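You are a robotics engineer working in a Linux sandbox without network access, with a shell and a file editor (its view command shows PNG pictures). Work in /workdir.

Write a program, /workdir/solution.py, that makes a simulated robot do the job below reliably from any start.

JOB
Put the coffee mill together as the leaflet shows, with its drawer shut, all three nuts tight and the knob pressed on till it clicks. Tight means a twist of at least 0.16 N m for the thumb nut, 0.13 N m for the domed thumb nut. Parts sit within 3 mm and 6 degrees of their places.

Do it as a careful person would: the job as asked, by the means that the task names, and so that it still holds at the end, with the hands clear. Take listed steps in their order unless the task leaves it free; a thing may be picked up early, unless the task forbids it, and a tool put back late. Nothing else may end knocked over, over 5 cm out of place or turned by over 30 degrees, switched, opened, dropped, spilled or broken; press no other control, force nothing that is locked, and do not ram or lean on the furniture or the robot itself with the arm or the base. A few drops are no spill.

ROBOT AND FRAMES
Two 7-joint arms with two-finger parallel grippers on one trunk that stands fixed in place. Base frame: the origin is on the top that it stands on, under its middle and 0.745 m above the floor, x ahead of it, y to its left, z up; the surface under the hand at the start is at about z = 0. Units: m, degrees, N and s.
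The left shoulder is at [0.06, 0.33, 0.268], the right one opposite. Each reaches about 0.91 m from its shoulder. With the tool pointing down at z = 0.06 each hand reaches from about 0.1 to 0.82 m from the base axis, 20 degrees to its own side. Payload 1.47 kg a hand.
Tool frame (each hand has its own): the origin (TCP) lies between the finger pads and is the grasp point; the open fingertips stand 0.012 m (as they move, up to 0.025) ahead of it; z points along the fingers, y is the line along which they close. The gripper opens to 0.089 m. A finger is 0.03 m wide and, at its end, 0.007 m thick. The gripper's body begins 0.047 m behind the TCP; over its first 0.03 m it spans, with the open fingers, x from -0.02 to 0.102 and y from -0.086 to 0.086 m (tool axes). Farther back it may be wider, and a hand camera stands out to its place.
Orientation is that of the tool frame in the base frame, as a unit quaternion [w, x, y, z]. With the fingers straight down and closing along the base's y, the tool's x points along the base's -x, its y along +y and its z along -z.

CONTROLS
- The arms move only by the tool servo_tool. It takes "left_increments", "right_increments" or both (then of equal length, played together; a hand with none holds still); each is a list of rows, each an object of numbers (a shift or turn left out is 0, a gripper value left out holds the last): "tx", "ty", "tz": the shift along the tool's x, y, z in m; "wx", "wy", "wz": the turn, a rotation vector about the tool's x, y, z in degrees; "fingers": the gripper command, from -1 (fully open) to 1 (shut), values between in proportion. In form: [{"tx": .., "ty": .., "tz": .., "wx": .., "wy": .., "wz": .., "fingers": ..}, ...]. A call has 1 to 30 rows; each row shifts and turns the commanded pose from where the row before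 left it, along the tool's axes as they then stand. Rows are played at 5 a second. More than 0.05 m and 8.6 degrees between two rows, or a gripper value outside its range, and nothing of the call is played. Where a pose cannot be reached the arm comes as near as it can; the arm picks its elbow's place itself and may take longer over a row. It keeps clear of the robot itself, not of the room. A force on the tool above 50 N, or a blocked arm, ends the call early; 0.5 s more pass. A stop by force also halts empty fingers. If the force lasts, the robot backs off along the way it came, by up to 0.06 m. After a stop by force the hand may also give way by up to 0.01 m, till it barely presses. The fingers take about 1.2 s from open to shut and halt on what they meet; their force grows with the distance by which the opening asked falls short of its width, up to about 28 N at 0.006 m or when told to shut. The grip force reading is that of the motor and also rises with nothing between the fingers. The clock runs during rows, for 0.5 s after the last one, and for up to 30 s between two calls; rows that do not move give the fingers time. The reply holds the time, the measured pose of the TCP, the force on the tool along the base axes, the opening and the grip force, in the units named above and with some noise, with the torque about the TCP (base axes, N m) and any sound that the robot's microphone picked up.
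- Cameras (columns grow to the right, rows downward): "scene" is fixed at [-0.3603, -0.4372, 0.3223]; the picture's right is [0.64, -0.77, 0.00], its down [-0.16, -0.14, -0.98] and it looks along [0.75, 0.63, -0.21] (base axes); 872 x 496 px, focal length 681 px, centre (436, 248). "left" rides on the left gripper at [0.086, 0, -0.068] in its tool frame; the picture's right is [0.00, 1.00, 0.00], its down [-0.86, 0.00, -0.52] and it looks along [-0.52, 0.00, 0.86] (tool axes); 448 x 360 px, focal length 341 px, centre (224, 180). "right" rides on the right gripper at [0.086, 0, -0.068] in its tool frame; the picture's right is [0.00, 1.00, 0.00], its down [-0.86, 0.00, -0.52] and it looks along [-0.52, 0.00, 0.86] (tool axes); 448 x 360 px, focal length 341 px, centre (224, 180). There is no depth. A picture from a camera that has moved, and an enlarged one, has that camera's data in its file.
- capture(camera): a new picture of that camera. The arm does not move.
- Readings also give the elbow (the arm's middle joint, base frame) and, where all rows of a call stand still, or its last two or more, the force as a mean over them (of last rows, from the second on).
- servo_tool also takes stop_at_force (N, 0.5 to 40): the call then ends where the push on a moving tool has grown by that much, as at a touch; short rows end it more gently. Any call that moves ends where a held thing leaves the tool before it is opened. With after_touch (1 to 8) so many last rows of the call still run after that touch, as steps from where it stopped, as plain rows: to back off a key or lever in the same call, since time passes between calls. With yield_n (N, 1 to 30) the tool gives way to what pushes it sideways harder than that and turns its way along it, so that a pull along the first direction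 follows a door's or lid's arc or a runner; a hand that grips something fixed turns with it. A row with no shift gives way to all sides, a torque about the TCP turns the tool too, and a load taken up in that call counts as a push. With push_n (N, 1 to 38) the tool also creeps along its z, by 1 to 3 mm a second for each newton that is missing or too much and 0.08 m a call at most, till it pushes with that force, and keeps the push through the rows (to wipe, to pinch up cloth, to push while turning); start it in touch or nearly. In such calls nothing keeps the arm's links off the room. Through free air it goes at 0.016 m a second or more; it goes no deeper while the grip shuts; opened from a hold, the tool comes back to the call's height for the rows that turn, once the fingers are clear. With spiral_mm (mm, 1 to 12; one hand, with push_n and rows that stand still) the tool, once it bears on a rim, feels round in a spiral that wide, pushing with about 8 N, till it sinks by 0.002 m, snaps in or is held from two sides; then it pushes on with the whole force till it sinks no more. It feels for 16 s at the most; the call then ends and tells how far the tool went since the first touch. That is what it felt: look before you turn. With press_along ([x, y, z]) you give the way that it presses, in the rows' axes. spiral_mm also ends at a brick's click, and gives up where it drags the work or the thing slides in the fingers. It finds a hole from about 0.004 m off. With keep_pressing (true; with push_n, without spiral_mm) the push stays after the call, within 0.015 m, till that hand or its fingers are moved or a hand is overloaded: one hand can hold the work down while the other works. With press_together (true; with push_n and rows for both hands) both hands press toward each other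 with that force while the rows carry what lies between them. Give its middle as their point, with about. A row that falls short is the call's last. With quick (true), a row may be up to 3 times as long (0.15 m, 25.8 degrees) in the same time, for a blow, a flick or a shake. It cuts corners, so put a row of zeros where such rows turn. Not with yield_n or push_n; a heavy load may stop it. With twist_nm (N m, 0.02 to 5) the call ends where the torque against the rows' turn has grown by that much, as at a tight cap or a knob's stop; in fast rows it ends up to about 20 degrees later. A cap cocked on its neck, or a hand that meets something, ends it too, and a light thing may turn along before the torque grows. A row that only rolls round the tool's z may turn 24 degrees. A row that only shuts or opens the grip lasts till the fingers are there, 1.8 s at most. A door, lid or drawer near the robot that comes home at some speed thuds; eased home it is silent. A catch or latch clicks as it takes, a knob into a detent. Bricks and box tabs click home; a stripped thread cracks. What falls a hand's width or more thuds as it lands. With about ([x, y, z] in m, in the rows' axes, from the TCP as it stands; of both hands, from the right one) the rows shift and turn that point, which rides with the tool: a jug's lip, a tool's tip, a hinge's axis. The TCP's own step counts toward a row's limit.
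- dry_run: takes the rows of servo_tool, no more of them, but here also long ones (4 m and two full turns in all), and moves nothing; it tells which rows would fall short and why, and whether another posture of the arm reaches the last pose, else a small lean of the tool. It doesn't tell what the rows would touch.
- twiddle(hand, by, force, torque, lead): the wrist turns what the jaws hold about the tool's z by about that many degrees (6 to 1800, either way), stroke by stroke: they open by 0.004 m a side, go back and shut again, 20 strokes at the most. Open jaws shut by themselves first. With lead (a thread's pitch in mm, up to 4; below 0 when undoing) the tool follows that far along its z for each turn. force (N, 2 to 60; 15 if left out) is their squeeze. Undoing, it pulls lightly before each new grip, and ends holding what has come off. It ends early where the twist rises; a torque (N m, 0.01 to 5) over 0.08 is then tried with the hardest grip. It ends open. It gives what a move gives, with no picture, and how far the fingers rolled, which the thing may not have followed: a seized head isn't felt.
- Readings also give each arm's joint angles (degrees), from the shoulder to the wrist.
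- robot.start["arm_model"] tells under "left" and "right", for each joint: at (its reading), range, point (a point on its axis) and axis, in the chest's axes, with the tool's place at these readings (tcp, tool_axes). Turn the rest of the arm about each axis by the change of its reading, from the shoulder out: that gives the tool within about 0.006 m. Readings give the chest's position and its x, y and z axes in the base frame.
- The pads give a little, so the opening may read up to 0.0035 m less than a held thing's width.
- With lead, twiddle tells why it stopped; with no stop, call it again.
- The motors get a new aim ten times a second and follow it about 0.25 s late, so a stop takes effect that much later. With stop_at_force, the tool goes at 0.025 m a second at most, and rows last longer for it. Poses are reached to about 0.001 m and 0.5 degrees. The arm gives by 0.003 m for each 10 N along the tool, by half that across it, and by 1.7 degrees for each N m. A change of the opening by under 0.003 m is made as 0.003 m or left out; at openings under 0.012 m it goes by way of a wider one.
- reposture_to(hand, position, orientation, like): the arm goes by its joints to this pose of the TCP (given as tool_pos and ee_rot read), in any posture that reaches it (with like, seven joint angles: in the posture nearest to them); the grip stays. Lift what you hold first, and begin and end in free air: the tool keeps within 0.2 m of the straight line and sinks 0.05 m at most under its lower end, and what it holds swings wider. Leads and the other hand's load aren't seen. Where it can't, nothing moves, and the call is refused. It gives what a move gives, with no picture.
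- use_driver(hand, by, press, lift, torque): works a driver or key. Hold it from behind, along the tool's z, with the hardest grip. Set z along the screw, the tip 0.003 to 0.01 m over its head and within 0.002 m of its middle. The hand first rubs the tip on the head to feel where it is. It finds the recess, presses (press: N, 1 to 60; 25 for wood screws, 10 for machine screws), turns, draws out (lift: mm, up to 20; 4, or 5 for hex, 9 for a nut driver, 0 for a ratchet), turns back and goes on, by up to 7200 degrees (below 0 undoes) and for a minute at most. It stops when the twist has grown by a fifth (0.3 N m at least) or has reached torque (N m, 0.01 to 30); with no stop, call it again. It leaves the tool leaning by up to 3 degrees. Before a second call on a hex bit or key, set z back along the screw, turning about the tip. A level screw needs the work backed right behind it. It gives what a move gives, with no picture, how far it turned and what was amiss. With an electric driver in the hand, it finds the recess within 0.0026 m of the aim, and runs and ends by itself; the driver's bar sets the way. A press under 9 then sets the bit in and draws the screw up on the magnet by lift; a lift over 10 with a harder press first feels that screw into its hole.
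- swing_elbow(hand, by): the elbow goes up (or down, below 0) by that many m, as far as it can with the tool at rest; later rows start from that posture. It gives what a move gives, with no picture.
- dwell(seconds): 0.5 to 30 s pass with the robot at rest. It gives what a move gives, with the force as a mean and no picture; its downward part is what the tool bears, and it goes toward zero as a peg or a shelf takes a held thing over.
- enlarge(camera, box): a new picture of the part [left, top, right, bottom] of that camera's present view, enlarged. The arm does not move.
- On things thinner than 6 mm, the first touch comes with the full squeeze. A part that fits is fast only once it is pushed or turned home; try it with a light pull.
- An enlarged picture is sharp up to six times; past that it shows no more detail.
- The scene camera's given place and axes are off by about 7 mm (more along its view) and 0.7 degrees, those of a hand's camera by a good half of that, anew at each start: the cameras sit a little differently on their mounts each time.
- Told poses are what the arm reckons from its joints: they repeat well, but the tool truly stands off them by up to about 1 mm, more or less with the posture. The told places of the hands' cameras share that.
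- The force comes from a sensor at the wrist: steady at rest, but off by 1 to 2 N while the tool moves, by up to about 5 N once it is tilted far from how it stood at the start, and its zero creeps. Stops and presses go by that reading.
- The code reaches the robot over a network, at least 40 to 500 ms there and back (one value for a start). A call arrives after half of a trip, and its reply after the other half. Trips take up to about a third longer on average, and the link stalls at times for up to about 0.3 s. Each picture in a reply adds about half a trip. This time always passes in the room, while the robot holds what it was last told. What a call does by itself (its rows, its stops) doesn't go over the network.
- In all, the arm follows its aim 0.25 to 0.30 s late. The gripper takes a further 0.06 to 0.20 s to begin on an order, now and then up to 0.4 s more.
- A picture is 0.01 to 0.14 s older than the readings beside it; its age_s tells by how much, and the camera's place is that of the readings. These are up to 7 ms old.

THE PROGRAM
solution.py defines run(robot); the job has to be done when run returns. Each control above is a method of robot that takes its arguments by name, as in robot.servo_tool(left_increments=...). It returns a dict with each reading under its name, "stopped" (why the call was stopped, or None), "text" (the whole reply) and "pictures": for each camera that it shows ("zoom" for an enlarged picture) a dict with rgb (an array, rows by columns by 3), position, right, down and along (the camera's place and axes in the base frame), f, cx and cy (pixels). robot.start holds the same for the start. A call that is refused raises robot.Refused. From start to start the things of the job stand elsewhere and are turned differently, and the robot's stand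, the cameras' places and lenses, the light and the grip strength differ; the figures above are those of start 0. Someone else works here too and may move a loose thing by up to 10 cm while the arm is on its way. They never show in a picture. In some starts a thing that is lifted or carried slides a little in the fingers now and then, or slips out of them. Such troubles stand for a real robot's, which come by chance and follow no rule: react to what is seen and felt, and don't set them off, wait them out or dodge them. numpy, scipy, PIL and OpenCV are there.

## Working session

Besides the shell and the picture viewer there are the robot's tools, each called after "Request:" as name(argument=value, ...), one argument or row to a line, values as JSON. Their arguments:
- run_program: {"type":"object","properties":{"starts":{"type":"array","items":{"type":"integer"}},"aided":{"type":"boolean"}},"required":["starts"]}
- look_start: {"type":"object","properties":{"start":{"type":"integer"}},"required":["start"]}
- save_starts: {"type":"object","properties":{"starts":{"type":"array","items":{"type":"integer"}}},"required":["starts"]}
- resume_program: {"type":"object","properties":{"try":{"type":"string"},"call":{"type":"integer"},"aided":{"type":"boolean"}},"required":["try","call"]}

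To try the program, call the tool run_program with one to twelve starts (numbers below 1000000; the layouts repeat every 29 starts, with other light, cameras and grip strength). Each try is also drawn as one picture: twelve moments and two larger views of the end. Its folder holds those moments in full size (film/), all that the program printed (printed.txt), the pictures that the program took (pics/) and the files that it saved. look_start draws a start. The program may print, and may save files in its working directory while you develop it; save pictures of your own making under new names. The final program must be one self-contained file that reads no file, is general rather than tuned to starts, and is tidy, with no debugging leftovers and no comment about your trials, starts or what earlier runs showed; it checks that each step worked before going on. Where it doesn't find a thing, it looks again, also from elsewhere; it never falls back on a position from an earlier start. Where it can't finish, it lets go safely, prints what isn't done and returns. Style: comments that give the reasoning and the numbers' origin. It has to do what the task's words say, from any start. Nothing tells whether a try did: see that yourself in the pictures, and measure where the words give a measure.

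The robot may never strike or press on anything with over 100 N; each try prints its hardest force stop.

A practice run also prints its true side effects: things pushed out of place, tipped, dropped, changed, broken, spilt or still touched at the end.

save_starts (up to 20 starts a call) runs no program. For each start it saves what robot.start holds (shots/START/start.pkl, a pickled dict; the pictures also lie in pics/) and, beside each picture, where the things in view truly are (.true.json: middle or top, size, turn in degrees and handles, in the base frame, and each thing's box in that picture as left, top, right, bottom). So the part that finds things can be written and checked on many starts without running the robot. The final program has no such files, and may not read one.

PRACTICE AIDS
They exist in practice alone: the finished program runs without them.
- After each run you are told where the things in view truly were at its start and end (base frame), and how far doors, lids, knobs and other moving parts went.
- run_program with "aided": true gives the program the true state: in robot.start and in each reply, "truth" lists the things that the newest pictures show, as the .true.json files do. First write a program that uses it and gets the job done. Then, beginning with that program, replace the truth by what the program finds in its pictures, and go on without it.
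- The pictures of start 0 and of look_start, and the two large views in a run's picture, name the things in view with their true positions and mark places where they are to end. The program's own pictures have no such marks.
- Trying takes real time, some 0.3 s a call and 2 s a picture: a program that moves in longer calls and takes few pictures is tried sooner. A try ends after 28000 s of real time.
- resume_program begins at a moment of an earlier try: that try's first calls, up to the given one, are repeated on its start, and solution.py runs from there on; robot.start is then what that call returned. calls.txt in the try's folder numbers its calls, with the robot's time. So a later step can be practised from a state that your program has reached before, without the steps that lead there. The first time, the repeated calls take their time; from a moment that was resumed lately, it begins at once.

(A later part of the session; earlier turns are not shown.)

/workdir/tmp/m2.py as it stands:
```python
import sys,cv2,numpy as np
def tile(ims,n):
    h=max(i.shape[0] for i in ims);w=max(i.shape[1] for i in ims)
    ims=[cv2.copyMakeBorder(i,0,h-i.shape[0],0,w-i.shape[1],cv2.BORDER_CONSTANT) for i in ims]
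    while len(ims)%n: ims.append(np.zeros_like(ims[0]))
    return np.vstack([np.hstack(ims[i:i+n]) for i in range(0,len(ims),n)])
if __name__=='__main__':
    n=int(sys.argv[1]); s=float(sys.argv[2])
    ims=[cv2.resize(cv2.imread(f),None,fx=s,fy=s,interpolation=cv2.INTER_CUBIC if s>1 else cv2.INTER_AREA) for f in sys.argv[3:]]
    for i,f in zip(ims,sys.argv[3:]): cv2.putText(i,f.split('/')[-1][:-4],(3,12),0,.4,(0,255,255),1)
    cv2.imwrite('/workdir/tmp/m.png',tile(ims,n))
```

```bash
cd /workdir && cat dev/dv.py solution.py tmp/lg.py
```

```text
"""dev helpers: loads src pieces into one namespace"""
import glob,pickle,sys,json,time,os
_ns=globals()
for _f in sorted(glob.glob('/workdir/src/*.py')):
    exec(compile(open(_f).read(),_f,'exec'),_ns)
sys.path.insert(0,'/workdir/tmp')
from m2 import tile
np.set_printoptions(precision=2,suppress=True,linewidth=170)
def toolpose(s,h):
    q=s[h+'_ee_rot']; T=shift(np.array(s[h+'_tool_pos'])*1000); T[:3,:3]=Rotation.from_quat([*q[1:],q[0]]).as_matrix(); return T
def overlay(pic,items,k=2,flip=True,most=900,gain=1.0,crop=None):
    im=cv2.resize(np.clip(pic.rgb[:,:,::-1]*gain,0,255).astype(np.uint8),None,fx=k,fy=k,interpolation=cv2.INTER_CUBIC)
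    for sh,po in items:
        _,px,_=outline(sh,po,pic,most)
        for u,v in px: 
            a,b=int(round((u+.5)*k-.5)),int(round((v+.5)*k-.5))
            im[b,a]=(0,255,0)
            if k>1.4: im[b,a-1]=(0,255,0)
    if crop is not None:
        c=pic.project(crop[0])*k; r=int(crop[1]*pic.scale(crop[0])*k)
        im=cv2.resize(cv2.getRectSubPix(im,(2*r,2*r),(float(c[0]),float(c[1]))),(crop[2],crop[2]),interpolation=cv2.INTER_AREA)
    return im[::-1,::-1].copy() if flip else im
def show(ims,n,f='/workdir/tmp/m.png'): cv2.imwrite(f,tile(list(ims),n))
def label(im,t):
    for i,l in enumerate(str(t).split('\n')): cv2.putText(im,l,(3,13+14*i),0,.42,(0,255,255),1)
    return im
from scipy.spatial import cKDTree
def shapefit(make,P,groups,free=None,reaches=(3,2,1.2,.8,.6,.5,.4),mounts=None,slack=(10,10,10,20,20,20),cell=.5,most=700,verbose=True,psig=3):
    """groups: list of [pose, pictures, (slack)]; mounts: dict key->4x4 to be refined (pictures have .key)"""
    P=dict(P); free=list(P) if free is None else free; keys=list(mounts or {})
    ng=len(groups); n=len(free)+6*ng+6*len(keys)
    firsts=[g[0].copy() for g in groups]
    for reach in reaches:
        S=Shape(*make(P),cell=cell)
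        L0=np.concatenate([p.lines() for p in make(P)])
        cnt=np.ceil(norm(L0[:,1]-L0[:,0],axis=1)/(2.5*cell)).astype(int); sh=np.concatenate([(np.arange(k)+.5)/k for k in cnt])[:,None]
        def dense(L): L=np.repeat(L,cnt,0); return L[:,0]+sh*(L[:,1]-L[:,0])
        D0=dense(L0); tree=cKDTree(D0); dD=[]
        for k in free:
            L1=np.concatenate([p.lines() for p in make({**P,k:P[k]+.001})]); dD.append((dense(L1)-D0)/.001)
        R,O,W=[],[],[]
        prior=np.zeros(n); pull=np.zeros(n); prior[:len(free)]=1/psig**2
        for gi,g in enumerate(groups):
            pose,pics=g[:2]; mid=apply(pose,S.middle); o=len(free)+6*gi
            prior[o:o+6]=1/np.array(g[2] if len(g)>2 else slack,float)**2
            pull[o:o+6]=prior[o:o+6]*np.r_[apply(firsts[gi],S.middle)-mid,rotvec(firsts[gi]@inv(pose))]
            for p in pics:
                x,d,off,c=match(S,pose,p,reach,most)
                if not len(x): continue
                r=np.zeros((len(x),n)); idx=tree.query(apply(inv(pose),x))[1]
                for j in range(len(free)): r[:,j]=((dD[j][idx]@pose[:3,:3].T)*d).sum(1)
                r[:,o:o+6]=motion_rows(x,d,mid)
                if keys:
                    m=len(free)+6*ng+6*keys.index(p.key); A=p.pose[:3,:3]
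                    r[:,m:m+6]=-motion_rows((x-p.eye)@A,d@A,np.zeros(3))
                R.append(r);O.append(off);W.append(c)
        prior[len(free)+6*ng:]=np.tile([1/25]*3+[1]*3,len(keys))
        R,O,W=map(np.concatenate,(R,O,W))
        st=solve(R,O,W/(2*reach)**2,np.diag(prior),pull,.4*reach)
        for j,k in enumerate(free): P[k]+=st[j]
        for gi,g in enumerate(groups):
            s=st[len(free)+6*gi:][:6]; g[0]=shift(s[:3])@spun(g[0],apply(g[0],S.middle),s[3:])
        for ki,k in enumerate(keys):
            s=st[len(free)+6*ng+6*ki:][:6]; mounts[k]=mounts[k]@shift(s[:3])@turn(s[3:])
        if keys:
            for g in groups:
                for p in g[1]: p.set_mount(mounts[p.key])
    if verbose:
        print({k:round(float(v),2) for k,v in P.items()}); e=np.abs(O-R@st)
        print('median resid',np.median(e[W>.5]).round(3),'clear',W.mean().round(2))
        for g in groups: print(' pose',g[0][:3,3],rotvec(g[0]))
        for k in keys: print(' mount',k,mounts[k][:3,3],rotvec(mounts[k]))
    return P,Shape(*make(P),cell=cell)

def load(run,mounts=None):
    L=pickle.load(open(f'/workdir/runs/{run}/log.pkl','rb')); out=[]
    for e in L:
        t=dict(rgb=cv2.imdecode(e['rgb'],1),f=e['f'],cx=e['centre'][0]+.5,cy=e['centre'][1]+.5,position=e['told'][:3,3]/1000,right=e['told'][:3,0],down=e['told'][:3,1],along=e['told'][:3,2])
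        p=Picture(t,e['tool'],(mounts or {}).get(e['hand'],np.eye(4)),fingers(e['tool'],e['opening'])); p.name,p.key,p.opening,p.c=e['name'],e['hand'],e['opening'],e.get('c'); out.append(p)
    return out
def truth(s):
    T={}
    for f in glob.glob(f'/workdir/shots/{s%29}/pics/*.true.json'):
        for t in json.load(open(f))['things']: T[t['name'],tuple(t['centre'])]=t
    return list(T.values())
RUNS=sorted(d.split('/')[-2] for d in glob.glob('/workdir/runs/009*/log.pkl')+glob.glob('/workdir/runs/010*/log.pkl'))
NAMES={'grounds drawer':DRAWER,'burr spindle':SPINDLE,'burr ring':RING,'copper hopper':HOPPER,'bridge bar':BRIDGE,'half lid':LID,'notched wheel':WHEEL,'mill crank':CRANK,'thumb nut':NUT,'crank knob':KNOB,'domed thumb nut':DOME}
def tilt(T): return angle(T[:3,2],Z)
_T={'n':0,'robot':None}
def trace(*a,show=None):
    rb=_T['robot']; tag=''
    if show is not None and rb is not None:
        _T['n']+=1; tag=f"[v{_T['n']}]"
        ims=[overlay(p,show[1],1,most=350) for p in show[0]]; cv2.imwrite(f"v{_T['n']}.jpg",tile(ims,len(ims)))
    print(f"#{rb.n}" if rb else '',*[round(float(x),2) if isinstance(x,(float,np.floating)) else np.round(x,1) if isinstance(x,np.ndarray) else x for x in a],tag,flush=True)
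class Counted:
    def __init__(s,robot,n=0): s._r=robot; s.n=n; s.start=robot.start; s.Refused=robot.Refused; _T['robot']=s; s.last=s.truth=None
    def __getattr__(s,k):
        f=getattr(s._r,k)
        def g(**kw):
            s.n+=1; a={x:(f'{len(y)} rows' if x.endswith('increments') else y) for x,y in kw.items()}
            try: s.last=r=f(**kw)
            except s.Refused as e:
                open('log.txt','a').write(f'#{s.n} {k} {a} REFUSED {e}\n'); raise
            if r.get('truth'): s.truth={i:x for i,x in enumerate(r['truth'])}
            t=r.get('text',''); t=t[:t.find('truth')] if 'truth' in t else t
            open('log.txt','a').write(f'#{s.n} {k} {a} stopped={r.get("stopped")} | '+t.replace('\n',' | ')+'\n'); return r
        return g
def save(b,name):
    sc=b.scene; kind=lambda t:[k for k in('BOARD','HOLDER','BATTENS') if _ns[k] is t.shape][0]
    st=dict(parts=[(p.pose,p.due) for p in sc.parts],case=sc.case.pose,leaflet=sc.leaflet.pose,boards=[(kind(t),t.pose) for t in sc.boards],bare=sc.bare,cloth=getattr(sc,'cloth',None),
      hands=[{k:(sc.parts.index(v) if k=='part' and v else v) for k,v in vars(h).items() if k not in('robot','readings','joints')} for h in b.hands],readings={k:v for k,v in b.hands[0].readings.items() if k!='pictures'})
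    b.hands[0].servo([{}]); n=_T['robot'].n
    pickle.dump(st,open(f'state_{name}.pkl','wb')); print(f'=== saved {name} at call {n}  t={b.hands[0].readings["t"]} cpu={time.process_time():.0f}',flush=True)
def restore(robot,path,cls,start):
    st=pickle.load(open(path,'rb')); s0=pickle.load(open(f'/workdir/shots/{start%29}/start.pkl','rb'))
    robot.start={**s0,**st['readings'],**{k:v for k,v in robot.start.items() if k!='pictures' and v is not None}}; robot.start['pictures']=st.get('wide') or s0['pictures']
    b=cls(robot); sc=b.scene
    for p,(T,f) in zip(sc.parts,st['parts']): p.pose,p.due=T,(None if f is False else f)
    sc.case.pose,sc.leaflet.pose,sc.bare=st['case'],st['leaflet'],st['bare']; sc.boards=[Thing(k,_ns[k],T) for k,T in st['boards']]
    if st.get('cloth') is not None: sc.cloth=st['cloth']
    for h,d in zip(b.hands,st['hands']):
        vars(h).update(d); h.part=sc.parts[d['part']] if d['part'] is not None else None
    return b
def report(b):
    for p in b.scene.parts: print(p.name,'MISSING' if p.pose is None else (p.middle.round().tolist(),round(tilt_of(p.pose))),end='; ')
    print([ (t.pose[:2,3].round().tolist(),t.shape is HOLDER) for t in b.scene.boards[1::2]],None if b.scene.leaflet.pose is None else b.scene.leaflet.pose[:2,3])
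def runpic(f,mount=np.eye(4),opening=FULL_OPEN,wood=None):
    j=json.load(open(f[:-4]+'.json')); j['rgb']=cv2.imread(f)[:,:,::-1].copy()
    p=Picture(j,None,mount,(),wood); p.tool=p.told@inv(CAMERA); p.blockers=fingers(p.tool,opening); p.file=f; return p
def runsurvey(run,state='found'):
    st=pickle.load(open(f'/workdir/runs/{run}/state_{state}.pkl','rb')); P=[]
    for h in st['hands']:
        P+=[runpic(f,h['mount'],wood=h['wood']) for f in sorted(glob.glob(f'/workdir/runs/{run}/pics/*_{h["name"]}.png'))[1:9]]
    return P,st
def logpics(run):
    """pictures of a run with call number, hand and opening, matched to log.txt"""
    d=glob.glob(f'/workdir/runs/{run}*')[0]; import re
    files=[f for f in sorted(glob.glob(d+'/pics/*.png'),key=lambda f:int(os.path.basename(f).split('_')[0])) if not os.path.basename(f).startswith('000')]
    ev=[]; op={'left':FULL_OPEN,'right':FULL_OPEN}
    for l in open(d+'/log.txt'):
        for h in op:
            m=re.search(h+r'_gripper_width: ([-0-9.]+)',l)
            if m: op[h]=float(np.clip(1000*float(m.group(1)),0,FULL_OPEN))
        m=re.match(r"#(\d+) (capture|enlarge) \{'camera': '(\w+)'",l)
        if m and 'REFUSED' not in l: ev.append((int(m.group(1)),m.group(3),op.get(m.group(3))))
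    return {n:(f,h,o) for (n,h,o),f in zip(ev,files[-len(ev):])}
def getpics(run,calls,st):
    L=logpics(run); H={h['name']:h for h in st['hands']}; out=[]
    for n in calls:
        if n in L:
            f,h,o=L[n]; p=runpic(f,H[h]['mount'],o,H[h]['wood']); p.key=h; p.n=n; p.f0=p.f; out.append(p)
    return out

def truth_of(name):
    rb=_T['robot']; out=[]
    for t in (getattr(rb,'truth',None) or {}).values():
        if name.split()[-1] in t['name'] or 'case' in t['name']: out.append((t['name'].split()[-1],[round(1000*x) for x in t['centre']],t.get('yaw',t.get('turn'))))
    return out
import os; os.environ['OMP_NUM_THREADS']=os.environ['OPENBLAS_NUM_THREADS']='1'
import sys; sys.path.insert(0,'/workdir/dev')
from dv import *
def run(robot):
    robot=Counted(robot,164); t0=time.time()
    b=restore(robot,'/workdir/runs/019_start7/state_foundb.pkl',Job,7)
    for i,part in enumerate(b.scene.parts):
        ok=b.fit_part(part); save(b,f's{i}'); print('real',round(time.time()-t0),ok)
        if not ok: break
    for h in b.hands: b.park(h)
import sys,re
run,a,b=sys.argv[1],int(sys.argv[2]),int(sys.argv[3])
import glob
for l in open(glob.glob(f'/workdir/runs/{run}*/log.txt')[0]):
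    n=int(l.split()[0][1:])
    if not a<=n<=b: continue
    head,_,rest=l.partition(' | '); h='left' if 'left' in head else 'right'
    if 'enlarge' in head or 'capture' in head: continue
    f=[x.strip() for x in rest.split(' | ')]
    keep=[x.replace(h+'_','') for x in f if x.startswith(('t:',)+tuple(h+'_'+k for k in('tool_pos','wrist_force','wrist_torque','gripper_w')+(('joint',) if len(sys.argv)>4 else ())))]
    other=[x for x in f if not re.match(r'(t:|left|right|chest|$)',x)]
    print(head.replace('_increments','').replace('stopped=None','')[:200],*keep,*other)
```

```bash
cd /workdir && cat src/c_vision.py src/e_find.py
```

```text
# ---------------------------------------------------------------------------------------------
# Pictures, and fitting a shape's edges to them.
# ---------------------------------------------------------------------------------------------
# Log colour (brightness, red less green, green less blue) as measured against the table's wood,
# which takes out the light and the camera's cast: the mean, then the spread.  Glare draws every
# colour toward grey, hence the paler entries; shade deepens the case's brown.
COLOURS = (("wood", (-0.2, 0.0, 0.0), (0.5, 0.04, 0.06)),
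           ("grey", (-0.2, -0.19, -0.27), (0.8, 0.06, 0.08)), ("grey", (-0.4, -0.08, -0.15), (0.4, 0.04, 0.05)),
           ("brown", (-0.55, 0.19, 0.0), (0.45, 0.06, 0.1)), ("brown", (-0.15, 0.05, -0.15), (0.3, 0.06, 0.05)),
           ("brown", (-1.45, 0.33, 0.3), (0.3, 0.08, 0.1)),
           ("brass", (-0.3, 0.04, 0.48), (0.5, 0.08, 0.16)),
           ("copper", (-0.6, 0.34, 0.22), (0.4, 0.08, 0.08)),
           ("red", (-0.5, 0.58, -0.17), (0.5, 0.18, 0.09)),
           ("ebony", (-1.2, 0.07, -0.08), (0.25, 0.08, 0.08)))
STUFFS = list(dict.fromkeys(name for name, _, _ in COLOURS))


def log_colour(rgb):
    r, g, b = cv2.split(np.log(cv2.GaussianBlur(rgb.astype(np.float32), (0, 0), 1.0) + 10))
    return np.dstack([(r + g + b) / 3, r - g, g - b])


def wood_colour(pictures):
    """Most of what the survey shows is wood, apart from the fingers in the lowest third."""
    return np.median(np.concatenate([log_colour(p.rgb)[:220:4, ::4].reshape(-1, 3) for p in pictures]), axis=0)


class Picture:
    FAINT = 0.02  # the least step in log colour per pixel that counts as an edge, above the grain

    def __init__(self, told, tool, mount, blockers=(), wood=None):
        self.rgb, self.f, self.wood = told["rgb"], float(told["f"]), wood
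        self.centre = np.array([told["cx"], told["cy"]], float) - 0.5
        self.size = np.array(self.rgb.shape[1::-1])
        self.told = shift(np.array(told["position"]) * 1000.0)
        axes = np.column_stack([told["right"], told["down"], told["along"]])
        self.told[:3, :3] = Rotation.from_matrix(axes).as_matrix()
        self.tool, self.blockers = tool, list(blockers)
        self.set_mount(mount)
        self.fields = {}

    def set_mount(self, mount):
        """`mount` is where the camera truly sits, in the frame of its told place."""
        self.pose = self.told @ mount
        self.eye = self.pose[:3, 3]

    def project(self, points):
        p = (np.asarray(points, float) - self.eye) @ self.pose[:3, :3]
        return p[..., :2] * (self.f / np.maximum(p[..., 2:], 1.0)) + self.centre

    def rays(self, pixels):
        p = (np.asarray(pixels, float) - self.centre) / self.f
        return unit(p @ self.pose[:3, :2].T + self.pose[:3, 2])

    def on_level(self, pixels, z):
        ray = self.rays(pixels)
        return self.eye + ray * ((z - self.eye[2]) / np.minimum(ray[..., 2:], -1e-3))

    def scale(self, point):
        """Pixels per mm at that point."""
        return self.f / max((point - self.eye) @ self.pose[:3, 2], 1.0)

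    def hidden(self, points, blockers=()):
        hidden = np.zeros(len(points), bool)
        for shape, pose in (*self.blockers, *blockers):
            back, index = inv(pose), np.flatnonzero(~hidden)
            hidden[index] = shape.hides(apply(back, points[index]), apply(back, self.eye))
        return hidden

    def shows(self, points, blockers=()):
        pixels = self.project(points)
        seen = ((pixels > 2) & (pixels < self.size - 3)).all(1)
        seen[seen] = ~self.hidden(points[seen], blockers)
        return seen

    def edge_field(self):
        """Squared colour gradient as two channels with the angle doubled, so that its sign drops out.

        Logarithms make it independent of the light; hue steps count extra because shadows have none.
        """
        if "edge" not in self.fields:
            r, g, b = cv2.split(np.log(self.rgb.astype(np.float32) + 14))
            total = 0
            for channel, blur in (((r + g + b) / 3, 0.8), (1.6 * (r - g), 1.2), (1.2 * (g - b), 1.2)):
                smooth = cv2.GaussianBlur(channel, (0, 0), blur)
                du, dv = (cv2.Scharr(smooth, -1, *order, scale=1 / 32) for order in ((1, 0), (0, 1)))
                total = total + np.dstack([du * du - dv * dv, 2 * du * dv])
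            self.fields["edge"] = total
        return self.fields["edge"]

    def stuff_at(self, points):
        """For each point, how likely its pixel shows each of the STUFFS."""
        if "stuff" not in self.fields:
            colour = log_colour(self.rgb) - self.wood
            # Each picture has its own exposure, so brightness is taken against the wood in it.
            wooden = np.abs(colour[..., 1:]).max(-1) < 0.07
            colour[..., 0] -= np.median(colour[wooden, 0]) if wooden.mean() > 0.05 else 0
            odds = np.zeros(colour.shape[:2] + (len(STUFFS),), np.float32)
            for name, mean, spread in COLOURS:
                off = (colour - np.float32(mean)) / np.float32(spread)
                odds[..., STUFFS.index(name)] += np.exp(-0.5 * (off * off).sum(-1))
            self.fields["stuff"] = np.uint8(255 * odds / (odds.sum(-1, keepdims=True) + 0.003))
        u, v = np.clip(np.rint(self.project(points)), 0, self.size - 1).astype(int).T
        return self.fields["stuff"][v, u] / 255

    def edge_maps(self, spread):
        """For eight directions, how clear an edge lies within `spread` pixels, less the clutter round it."""
        if spread not in self.fields:
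            field, maps = self.edge_field(), []
            disc = cv2.getStructuringElement(cv2.MORPH_ELLIPSE, (2 * spread - 1,) * 2)
            for t in np.arange(8) * np.pi / 4:
                along = np.maximum(field @ np.float32([np.cos(t), np.sin(t)]), 0)
                clear = along / (np.hypot(*cv2.split(field)) + self.FAINT ** 2)
                near = cv2.GaussianBlur(cv2.dilate(clear ** 2, disc), (0, 0), 0.5 * spread)
                maps.append(100 * (near - 0.7 * cv2.blur(near, (10 * spread + 1,) * 2)))
            self.fields[spread] = np.int8(maps)
        return self.fields[spread]


def sample(image, pixels):
    pixels = np.asarray(pixels, np.float32)
    flat = np.clip(pixels.reshape(-1, pixels.shape[-2], 2), -9, 9999)
    values = cv2.remap(image, flat, None, cv2.INTER_LINEAR)
    return values.reshape(pixels.shape[:-1] + image.shape[2:])


def outline(shape, pose, picture, most, blockers=()):
    """A shape's edge points that the picture shows: in space, as pixels, and the edges' normals."""
    index = shape.edges(apply(inv(pose), picture.eye), most)
    points = apply(pose, shape.points[index])
    seen = picture.shows(points + 0.5 * shape.outward[index] @ pose[:3, :3].T, blockers)
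    points, along = points[seen], shape.along[index[seen]] @ pose[:3, :3].T
    pixels = picture.project(points)
    return points, pixels, unit(picture.project(points + 0.1 * along) - pixels)[:, ::-1] * [1, -1]


def match(shape, pose, picture, reach, most=400, blockers=()):
    """Looks across each of the shape's edges for an edge in the picture, up to `reach` mm away.

    Gives the points, the direction in space in which each was sought, how far off the picture's
    edge lies (mm) and how clear it is (0 to 1).
    """
    points, pixels, normal = outline(shape, pose, picture, most, blockers)
    if len(points) < 5:
        return np.zeros((0, 3)), np.zeros((0, 3)), np.zeros(0), np.zeros(0)
    scale = picture.f / ((points - picture.eye) @ picture.pose[:3, 2])
    span = max(reach * np.median(scale), 2.5)
    steps = np.arange(-np.ceil(span) - 1, np.ceil(span) + 1.1, 0.5)
    line = pixels[:, None] + steps[:, None] * normal[:, None]
    side = normal[:, None, ::-1] * [1.5, -1.5]
    field = sum(sample(picture.edge_field(), line + k * side) for k in (-1, 0, 1)) / 3
    u, v = normal.T[:, :, None]
    strength = np.sqrt(np.maximum(field[..., 0] * (u * u - v * v) + field[..., 1] * 2 * u * v, 0))
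    before, here, after = strength[:, :-2], strength[:, 1:-1], strength[:, 2:]
    clear = here ** 2 / (here ** 2 + picture.FAINT ** 2) * ((here >= before) & (here > after))
    merit = clear * here ** 0.3 * np.exp(-(steps[1:-1] / span) ** 2)
    best = np.arange(len(points)), merit.argmax(1)
    bend = np.minimum(before[best] - 2 * here[best] + after[best], -1e-9)
    offset = steps[1:-1][best[1]] + 0.25 * np.clip((before[best] - after[best]) / bend, -2, 2)
    axes = picture.pose[:3, :3]
    slant = ((pixels - picture.centre) * normal).sum(1) / picture.f
    return points, normal @ axes[:, :2].T - np.outer(slant, axes[:, 2]), offset / scale, clear[best]


def solve(rows, offsets, weights, prior, pull, tolerance):
    """Least squares in which offsets well beyond `tolerance` lose their say."""
    step = np.zeros(rows.shape[1])
    for k in (2.0, 1.4, 1.0, 1.0):
        w = weights / (1 + ((offsets - rows @ step) / (k * tolerance)) ** 2) ** 2
        step = np.linalg.solve(rows.T @ (rows * w[:, None]) + prior, rows.T @ (w * offsets) + pull)
    return step


def motion_rows(points, directions, about):
    """How far each point moves along its direction per mm of shift and per degree of turn."""
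    return np.hstack([directions, np.radians(np.cross(points - about, directions))])


def fit(shape, pose, pictures, reaches=(3, 2, 1.2, 0.8, 0.6), slack=None, blockers=(), axes=np.eye(3)):
    """Moves the shape till its edges lie on the pictures' edges.

    `slack` says how far (mm and degrees, in `axes`) it may be expected to lie from the given pose.
    """
    first = pose
    scaled = np.kron(np.eye(2), axes) / np.array(slack or (10, 10, 10, 20, 20, 20), float)
    prior = scaled @ scaled.T
    for reach in reaches:
        middle = apply(pose, shape.middle)
        found = [match(shape, pose, p, reach, 300, blockers) for p in pictures]
        points, directions, offsets, clear = map(np.concatenate, zip(*found))
        if len(points) < 10:
            break
        back = np.r_[apply(first, shape.middle) - middle, rotvec(first @ inv(pose))]
        # Neighbouring points err alike, so each counts as a measurement good to twice the reach.
        step = solve(motion_rows(points, directions, middle), offsets, clear / (2 * reach) ** 2,
                     prior, prior @ back, 0.4 * reach)
        pose = shift(step[:3]) @ spun(pose, middle, step[3:])
    return pose


def agreement(shape, pose, pictures, blockers=(), within=0.4):
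    """The share of the shape's edges that the pictures bear out."""
    marks = []
    for picture in pictures:
        _, _, offsets, clear = match(shape, pose, picture, 1.5 * within, 300, blockers)
        limit = max(within, 1.0 / picture.scale(apply(pose, shape.middle)))
        marks.append(clear * np.exp(-0.5 * (offsets / limit) ** 2))
    marks = np.concatenate(marks)
    return float(marks.sum() / max(len(marks), 30))


def scan(shape, pose, shifts, pictures, within, blockers=(), most=60):
    """For each shift of the pose, how well the pictures have edges within so many mm of the shape's."""
    total, count = np.zeros(len(shifts)), np.zeros(len(shifts))
    for picture in pictures:
        index = shape.edges(apply(inv(pose), picture.eye), most)
        points = apply(pose, shape.points[index])
        free = ~picture.hidden(points, blockers)
        points, along = points[free], shape.along[index[free]] @ pose[:3, :3].T
        du, dv = (picture.project(points + 0.1 * along) - picture.project(points)).T
        layer = np.rint(np.arctan2(du, -dv) / (np.pi / 8)).astype(np.int32) % 8
        axes, (width, height) = picture.pose[:3, :3], picture.size
        x, y, z = np.float32((points - picture.eye) @ axes).T[:, None] + np.float32(shifts @ axes).T[:, :, None]
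        scale = np.float32(picture.f) / np.maximum(z, 1)
        u, v = (np.int32(w * scale + np.float32(c + 0.5)) for w, c in zip((x, y), picture.centre))
        inside = (u > 1) & (u < width - 2) & (v > 1) & (v < height - 2)
        depth = max(norm(apply(pose, shape.middle) - picture.eye), 1.0)
        maps = picture.edge_maps(max(1, int(round(within * picture.f / depth))))
        total += (maps.take((layer * height + v) * width + u, mode="clip") * inside).sum(1)
        count += inside.sum(1)
    # The half view added below keeps a pose from winning by a few points at a picture's border.
    return total / 100 / (count + most / 2)


def lattice(step, *spans):
    """Shifts on a grid; each span is (from, to) along x, y and z."""
    return np.stack(np.meshgrid(*(np.arange(a, b + 0.01, step) for a, b in spans)), -1).reshape(-1, 3)


def rough_mount(tips):
    """Where a hand's camera sits to a millimetre or two, from pictures of its fingers (pose, picture)."""
    mount = np.eye(4)
    for step, span in ((1.5, 15), (0.7, 3)):
        shifts = lattice(step, *[(-span, span)] * 3)
        merit = 0
        for pose, picture in tips:
            picture.set_mount(mount)
            merit += scan(TIP, pose, -shifts @ picture.pose[:3, :3].T, [picture], 0.7 * step)
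        mount = mount @ shift(shifts[merit.argmax()])
    return mount


def calibrate(mount, case, of_case, tips):
    """Refines the mount: views of the case from all round pin down its axes, the fingers its place."""
    # The case stands flat on the table; the mount is off by some 4 mm and 0.4 degrees.
    prior = np.diag(1 / np.array([10, 10, 0.05, 0.05, 0.05, 5, 6, 6, 6, 0.5, 0.5, 0.5]) ** 2)
    first = case = shift(*case[:2, 3]) @ turn(Z, heading(case[:, 0]))
    for reach in (6, 4, 3, 2, 1.5, 1.2, 1, 0.8):
        rows, offsets, weights = [], [], []
        middle = apply(case, CASE.middle)
        for shape, pose, picture in [(CASE, case, p) for p in of_case] + [(TIP, *tip) for tip in tips]:
            picture.set_mount(mount)
            axes = picture.pose[:3, :3]
            points, directions, offset, clear = match(shape, pose, picture, min(reach, 6 if shape is CASE else 1), 500)
            rows.append(np.hstack([motion_rows(points, directions, middle) * (shape is CASE),
                                   -motion_rows((points - picture.eye) @ axes, directions @ axes, 0)]))
            offsets.append(offset)
            weights.append(clear / (2 * reach) ** 2)
        back = np.r_[apply(first, CASE.middle) - middle, rotvec(first @ inv(case)), -mount[:3, 3], -rotvec(mount)]
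        step = solve(*map(np.concatenate, (rows, offsets, weights)), prior, prior @ back, 0.4 * reach)
        case = shift(step[:3]) @ spun(case, middle, step[3:6])
        mount = mount @ shift(step[6:9]) @ turn(step[9:])
    for picture in of_case:
        picture.set_mount(mount)
    return case, mount


def colour_match(shape, pose, pictures, blockers=()):
    """The share of the shape's faces that the pictures show in the right colour.  Wood proves nothing."""
    index = np.flatnonzero(shape.stuff != "wood")[:400]
    normals = shape.facing[index] @ pose[:3, :3].T
    points = apply(pose, shape.skin[index]) + shape.cell * normals
    stuff = np.array([STUFFS.index(name) for name in shape.stuff[index]])
    right = total = 0.0
    for picture in pictures:
        weight = np.maximum((unit(picture.eye - points) * normals).sum(1), 0)
        weight *= picture.shows(points, [(shape, pose), *blockers])
        right += weight @ picture.stuff_at(points)[np.arange(len(points)), stuff]
        total += weight.sum()
    return right / max(total, 1.0)
# ---------------------------------------------------------------------------------------------
# Finding things: colour suggests spots, a scan of the edges suggests poses there, and the pose
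# that the pictures bear out best after fitting is taken.
# ---------------------------------------------------------------------------------------------
TABLE = ((60, 660), (-540, 660))  # the x and y that are searched: what the two hands reach
GRID = 4.0
CELLS = np.stack(np.meshgrid(*(np.arange(a, b, GRID) for a, b in TABLE), 0, indexing="ij"), -1)[:, :, 0]


def best_views(pictures, point, blockers, count=4):
    """The pictures that show the point unhidden and most centrally."""
    around = point + 12.0 * np.array([X, -X, Y, -Y, Z])
    ranked = [(-p.shows(around, blockers).sum() + norm((p.project(point) - p.size / 2) / p.size), p) for p in pictures]
    return [p for rank, p in sorted(ranked, key=lambda r: r[0])[:count] if rank < -1]


def stuff_maps(pictures, height, blockers):
    """What the pictures say each cell of the table is made of, if it lies at that height."""
    points = (CELLS + height * Z).reshape(-1, 3)
    total, count = np.zeros((len(points), len(STUFFS)), np.float32), np.full(len(points), 0.5, np.float32)
    for picture in pictures:
        seen = picture.shows(points, blockers)
        total[seen] += picture.stuff_at(points[seen])
        count[seen] += 1
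    return (total / count[:, None]).reshape(*CELLS.shape[:2], -1)


def anchor(shape):
    """The middle of a shape's coloured faces, which is what the maps show of it."""
    return shape.skin[shape.stuff != "wood"].mean(0)


def spots(shape, levels, count):
    """Where the maps hold the shape's colours, in its size, with other colours round about."""
    half = int(shape.radius / GRID) + 8
    coloured, merit = shape.stuff != "wood", 0
    for spin in np.arange(0, shape.period or 1, 15):
        flat = apply(turn(Z, spin), shape.skin - anchor(shape))[:, :2]
        i, j = np.clip(np.rint(flat / GRID).astype(int) + half, 0, 2 * half).T
        stencils = {}
        for stuff in set(shape.stuff[coloured]):
            inside = np.zeros((2 * half + 1,) * 2, np.float32)
            inside[i[shape.stuff == stuff], j[shape.stuff == stuff]] = 1
            around = cv2.dilate(inside, np.ones((9, 9))) - cv2.dilate(inside, np.ones((3, 3)))
            stencils[STUFFS.index(stuff)] = np.sqrt(inside.sum()) * (inside / inside.sum() - around / around.sum())
        for maps in levels:
            merit = np.maximum(merit, sum(cv2.filter2D(maps[..., k], -1, s) for k, s in stencils.items()))
    # Parts lie on wood, so a spot amid cloth or beyond the table's edge counts for less.
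    nearby = cv2.blur(levels[0], (2 * half + 5,) * 2)
    merit = merit * (nearby[..., 0] + 0.02) / (nearby.sum(-1) + 0.02)
    peaks = np.argwhere((merit == ndimage.maximum_filter(merit, 9)) & (merit > 0.1 * merit.max()))
    peaks = peaks[np.argsort(-merit[tuple(peaks.T)])[:count]]
    return peaks * GRID + [TABLE[0][0], TABLE[1][0]]


def attitudes(shape, least, most):
    """The ways a shape may be turned, with its axis between so many degrees off the vertical."""
    step = np.clip(560 / shape.radius, 6, 24)  # about 10 mm at its far end
    spins = np.arange(0, shape.period, step) if shape.period else [0]
    tilt_step = 20 if shape.period else step
    for tilt in np.linspace(least, most, int(np.ceil((most - least) / tilt_step)) + 1):
        count = max(1, round(360 * np.sin(np.radians(tilt)) / tilt_step))
        for bearing, spin in itertools.product(np.arange(count) * 360 / count, spins):
            yield turn(Z, bearing) @ turn(Y, tilt) @ turn(Z, spin - bearing)


def lowest(shape, pose):
    return float((shape.points @ pose[2, :3]).min() + pose[2, 3])


def tilt_of(pose):
    return angle(pose[:3, 2], Z)


def guesses(shape, spot, pictures, tilts, blockers, reach=15.0, heights=(0, 19), count=4):
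    """The likeliest poses of a shape that rests near the spot, on the table or on a board."""
    within = np.clip(shape.radius / 16, 1.8, 5)
    shifts = lattice(1.4 * within, (-reach, reach), (-reach, reach), heights)
    found = []
    for pose in attitudes(shape, *tilts):
        x, y, _ = apply(pose, anchor(shape))
        pose = shift(spot[0] - x, spot[1] - y, -lowest(shape, pose)) @ pose
        merit = scan(shape, pose, shifts, pictures, within, blockers)
        found.append((merit.max(), shift(shifts[merit.argmax()]) @ pose))
    found.sort(key=lambda f: -f[0])
    return [pose for _, pose in found[:count]]


def belief(shape, pose, pictures, blockers):
    """How well edges and colours bear a pose out: true ones get over 0.5, false ones well under."""
    if lowest(shape, pose) < -4:
        return 0.0
    colour = min(1.0, colour_match(shape, pose, pictures, blockers) / 0.4)
    return agreement(shape, pose, pictures, blockers) * colour


def settle(shape, poses, pictures, blockers, slack=None):
    """Fits the shape from each of the poses, and gives the best belief with its pose."""
    reaches = (5, 3.5, 2.5, 2, 1.5, 1.2, 0.8, 0.6)[0 if shape.radius > 40 else 2:]
    fitted = [fit(shape, pose, pictures, reaches, slack, blockers) for pose in poses]
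    return max(((belief(shape, pose, pictures, blockers), pose) for pose in fitted), key=lambda f: f[0])


FLAT = (10, 10, 1, 0.2, 0.2, 10)  # slack for what stands flat on the table


def find_flat(shape, pictures, blockers, spins, count):
    """For big things that colour doesn't give away: poses from a scan of the whole table, the best first."""
    shifts = lattice(11, *((a - 360, b - 360) for a, b in TABLE), (0, 0))
    poses = [shift(360, 360) @ turn(Z, spin) for spin in spins]
    merit = np.array([scan(shape, pose, shifts, pictures, 7, most=50) for pose in poses])
    found = []
    for _ in range(count):
        turned, moved = np.unravel_index(merit.argmax(), merit.shape)
        alike = np.abs(wrap(np.subtract(spins, spins[turned]), 180)) < 40
        merit[np.ix_(alike, norm(shifts - shifts[moved], axis=1) < 100)] = -1
        pose = fit(shape, shift(shifts[moved]) @ poses[turned], pictures, (9, 6, 4), FLAT, blockers)
        # Long edges fit anywhere along their length, so it is slid both ways till the others fit too.
        for axis in (0, 1, 0):
            slides = np.outer(np.arange(-180, 181, 3), pose[:3, axis])
            pose = shift(slides[scan(shape, pose, slides, pictures, 3, blockers, 200).argmax()]) @ pose
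        pose = fit(shape, pose, pictures, (5, 3, 2, 1.5), FLAT, blockers)
        found.append((agreement(shape, pose, pictures, blockers, 1.0), pose))
    return sorted(found, key=lambda f: -f[0])


def overlap(shape, pose, solids):
    """How deep the shape would reach into other things."""
    points = apply(pose, shape.skin)
    return -min((other.distance(apply(inv(at), points)).min() for other, at in solids), default=0.0)


def recognise(shape, spot, pictures, tilts, blockers, heights=(0, 19)):
    """The belief in the shape's best pose near that spot, and that pose."""
    if not pictures:
        return 0.0, None
    reach = 15 if shape.radius < 50 else 22
    sure, pose = settle(shape, guesses(shape, spot, pictures, tilts, blockers, reach, heights), pictures, blockers)
    return (sure if overlap(shape, pose, blockers) < 4 else 0.0), pose


def footprint(shape, pose, margin):
    """The cells of the table that a thing covers."""
    cells = np.rint((apply(pose, shape.skin)[:, :2] - CELLS[0, 0, :2]) / GRID).astype(int)
    cells = cells[((cells >= 0) & (cells < CELLS.shape[:2])).all(1)]
    free = np.ones(CELLS.shape[:2], np.uint8)
    free[tuple(cells.T)] = 0
    return cv2.distanceTransform(free, cv2.DIST_L2, 3) * GRID <= margin


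class Thing:
    def __init__(self, name, shape, pose=None, sites=()):
        self.name, self.shape, self.pose, self.sites = name, shape, pose, sites
        self.due = None      # its place in the mill's frame, once it is on the mill
        self.missed_at = None
        self.shifted = False  # whether it has just been set down upright in the open
        self.failures = []   # the tool poses (with their hands) at which taking or fitting it failed

    @property
    def middle(self):
        return apply(self.pose, self.shape.middle)

    def lose(self):
        self.missed_at, self.pose, self.due = self.middle, None, None


class Scene:
    """What is known to stand where."""

    SURE = 0.55  # in close pictures, true poses get 0.6 to 0.9, and a wrong shape hardly 0.5

    def __init__(self, parts, shoulders):
        self.case, self.leaflet = Thing("case", CASE), Thing("leaflet", LEAFLET)
        self.parts, self.boards = parts, []
        self.fixtures = [Thing("robot", FOOT, np.eye(4))] + [Thing("robot", ARM_BASE, shift(*s[:2])) for s in shoulders]
        self.bare = np.zeros(CELLS.shape[:2], bool)

    def blockers(self, *but):
        things = (self.case, self.leaflet, *self.fixtures, *self.parts)
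        return [(t.shape, t.pose) for t in things if t.pose is not None and t not in but]

    def solids(self, *but):
        return self.blockers(*but) + [(t.shape, t.pose) for t in self.boards]

    @property
    def mill(self):
        return [self.case] + [part for part in self.parts if part.due is not None]

    def move_mill(self, pose):
        for part in self.mill[1:]:
            part.pose = pose @ inv(self.case.pose) @ part.pose
        self.case.pose = pose

    def find_case(self, pictures):
        best = (0.35, None)
        for spot in spots(CASE, [stuff_maps(pictures, CASE_TOP, ())], 4):
            views = best_views(pictures, np.r_[spot, CASE_TOP], (), 5)
            if views and best[0] < self.SURE:
                poses = guesses(CASE, spot, views, (0, 0), (), 28, (CASE.low[2],) * 2, 8)
                best = max(best, settle(CASE, poses, views, (), FLAT), key=lambda f: f[0])
        if best[1] is not None:
            self.move_mill(best[1])
        return best[1] is not None

    def find_surroundings(self, pictures):
        sure, pose = find_flat(LEAFLET, pictures, self.blockers(self.leaflet), range(-24, 25, 3), 4)[0]
        self.leaflet.pose = pose if sure > 0.3 else self.leaflet.pose
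        blockers, self.boards, tops = self.blockers(), [], [HOLDER, BATTENS]
        for sure, pose in find_flat(BOARD, pictures, blockers, range(-90, 90, 6), 10):
            if tops and sure > 0.35 and all(norm(pose[:2, 3] - board.pose[:2, 3]) > 235 for board in self.boards):
                # What stands on a board tells which of the two it is, and which way round.
                kinds = [(top, pose @ turn(Z, spin)) for top in tops for spin in (0, 180)]
                top, pose = max(kinds, key=lambda kind: agreement(*kind, pictures, blockers, 1.5))
                tops.remove(top)
                self.boards += [Thing("board", BOARD, pose), Thing("stand", top, pose)]
        # Cloth, the room beyond the table and whatever wasn't seen don't look like wood.  Thin streaks are glare.
        other = cv2.blur(stuff_maps(pictures, 5, blockers)[..., STUFFS.index("wood")], (3, 3)) < 0.4
        self.bare = ~ndimage.binary_opening(other, np.ones((6, 6)))

    def find_parts(self, pictures, look_closer):
        """Looks for the parts whose places aren't known.

        What stands upright and plain to see is taken first, which leaves few spots for the rest.
        """
        levels = [stuff_maps(pictures, height, self.blockers()) for height in (8, 20, 32)]

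        def account_for(shape, pose):
            for maps in levels:
                maps[footprint(shape, pose, 8)] = 0

        for blocker in self.blockers():
            account_for(*blocker)
        for tilts, count in (((0, 0), 3), ((0, 40), 5), ((50, 180), 3)):
            for part in sorted((p for p in self.parts if p.pose is None), key=lambda p: -p.shape.radius):
                shape = part.shape
                # A round part has few ways to lie, so all of them are tried early.
                ways = (0, 180) if not shape.period and (shape.radius < 30 or tilts[1]) else tilts
                for spot in spots(shape, levels, count):
                    blockers, point = self.blockers(), np.r_[spot, 15]
                    if not tilts[1]:
                        sure, pose = recognise(shape, spot, best_views(pictures, point, blockers), ways, blockers)
                        if sure < 0.5:
                            continue
                        point = apply(pose, shape.middle)
                    sure, pose = recognise(shape, spot, look_closer(point, shape.radius + 14), ways, blockers)
                    trace("candidate", part.name, spot, ways, round(sure, 2))
                    if sure > self.SURE:
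                        part.pose = pose
                        account_for(shape, pose)
                        self.bare |= footprint(shape, pose, 10)
                        break

    def free_spots(self, part, keep_off):
        """Level places on bare wood with room for the part and a hand, the nearest first."""
        def covered(solids, margin):
            return np.any([footprint(*solid, margin) for solid in solids] or [~self.bare & self.bare], axis=0)

        on_board = covered([(t.shape, t.pose) for t in self.boards], 6)
        level = ndimage.binary_erosion(on_board, iterations=3) | ~on_board
        big = [solid for solid in self.blockers(part) if solid[0].radius > 90] + keep_off
        small = [solid for solid in self.solids(part) if solid[0] is not BOARD]
        room = GRID * ndimage.distance_transform_edt(np.pad(self.bare & level & ~covered(small, 8) & ~covered(big, 50), 1))
        lack = np.maximum(part.shape.radius + 40 - room[1:-1, 1:-1], 0)
        cost = np.where(lack < 35, lack / 10, np.inf) + norm(CELLS - part.middle, axis=-1) / 200
        cost += norm(CELLS - self.case.pose[:3, 3], axis=-1) / 200
        found = []
        while len(found) < 3 and cost.min() < np.inf:
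            cell = np.unravel_index(cost.argmin(), cost.shape)
            found.append(CELLS[cell] + on_board[cell] * BOARD_TOP * Z)
            cost[norm(CELLS - CELLS[cell], axis=-1) < 110] = np.inf
        return found
```

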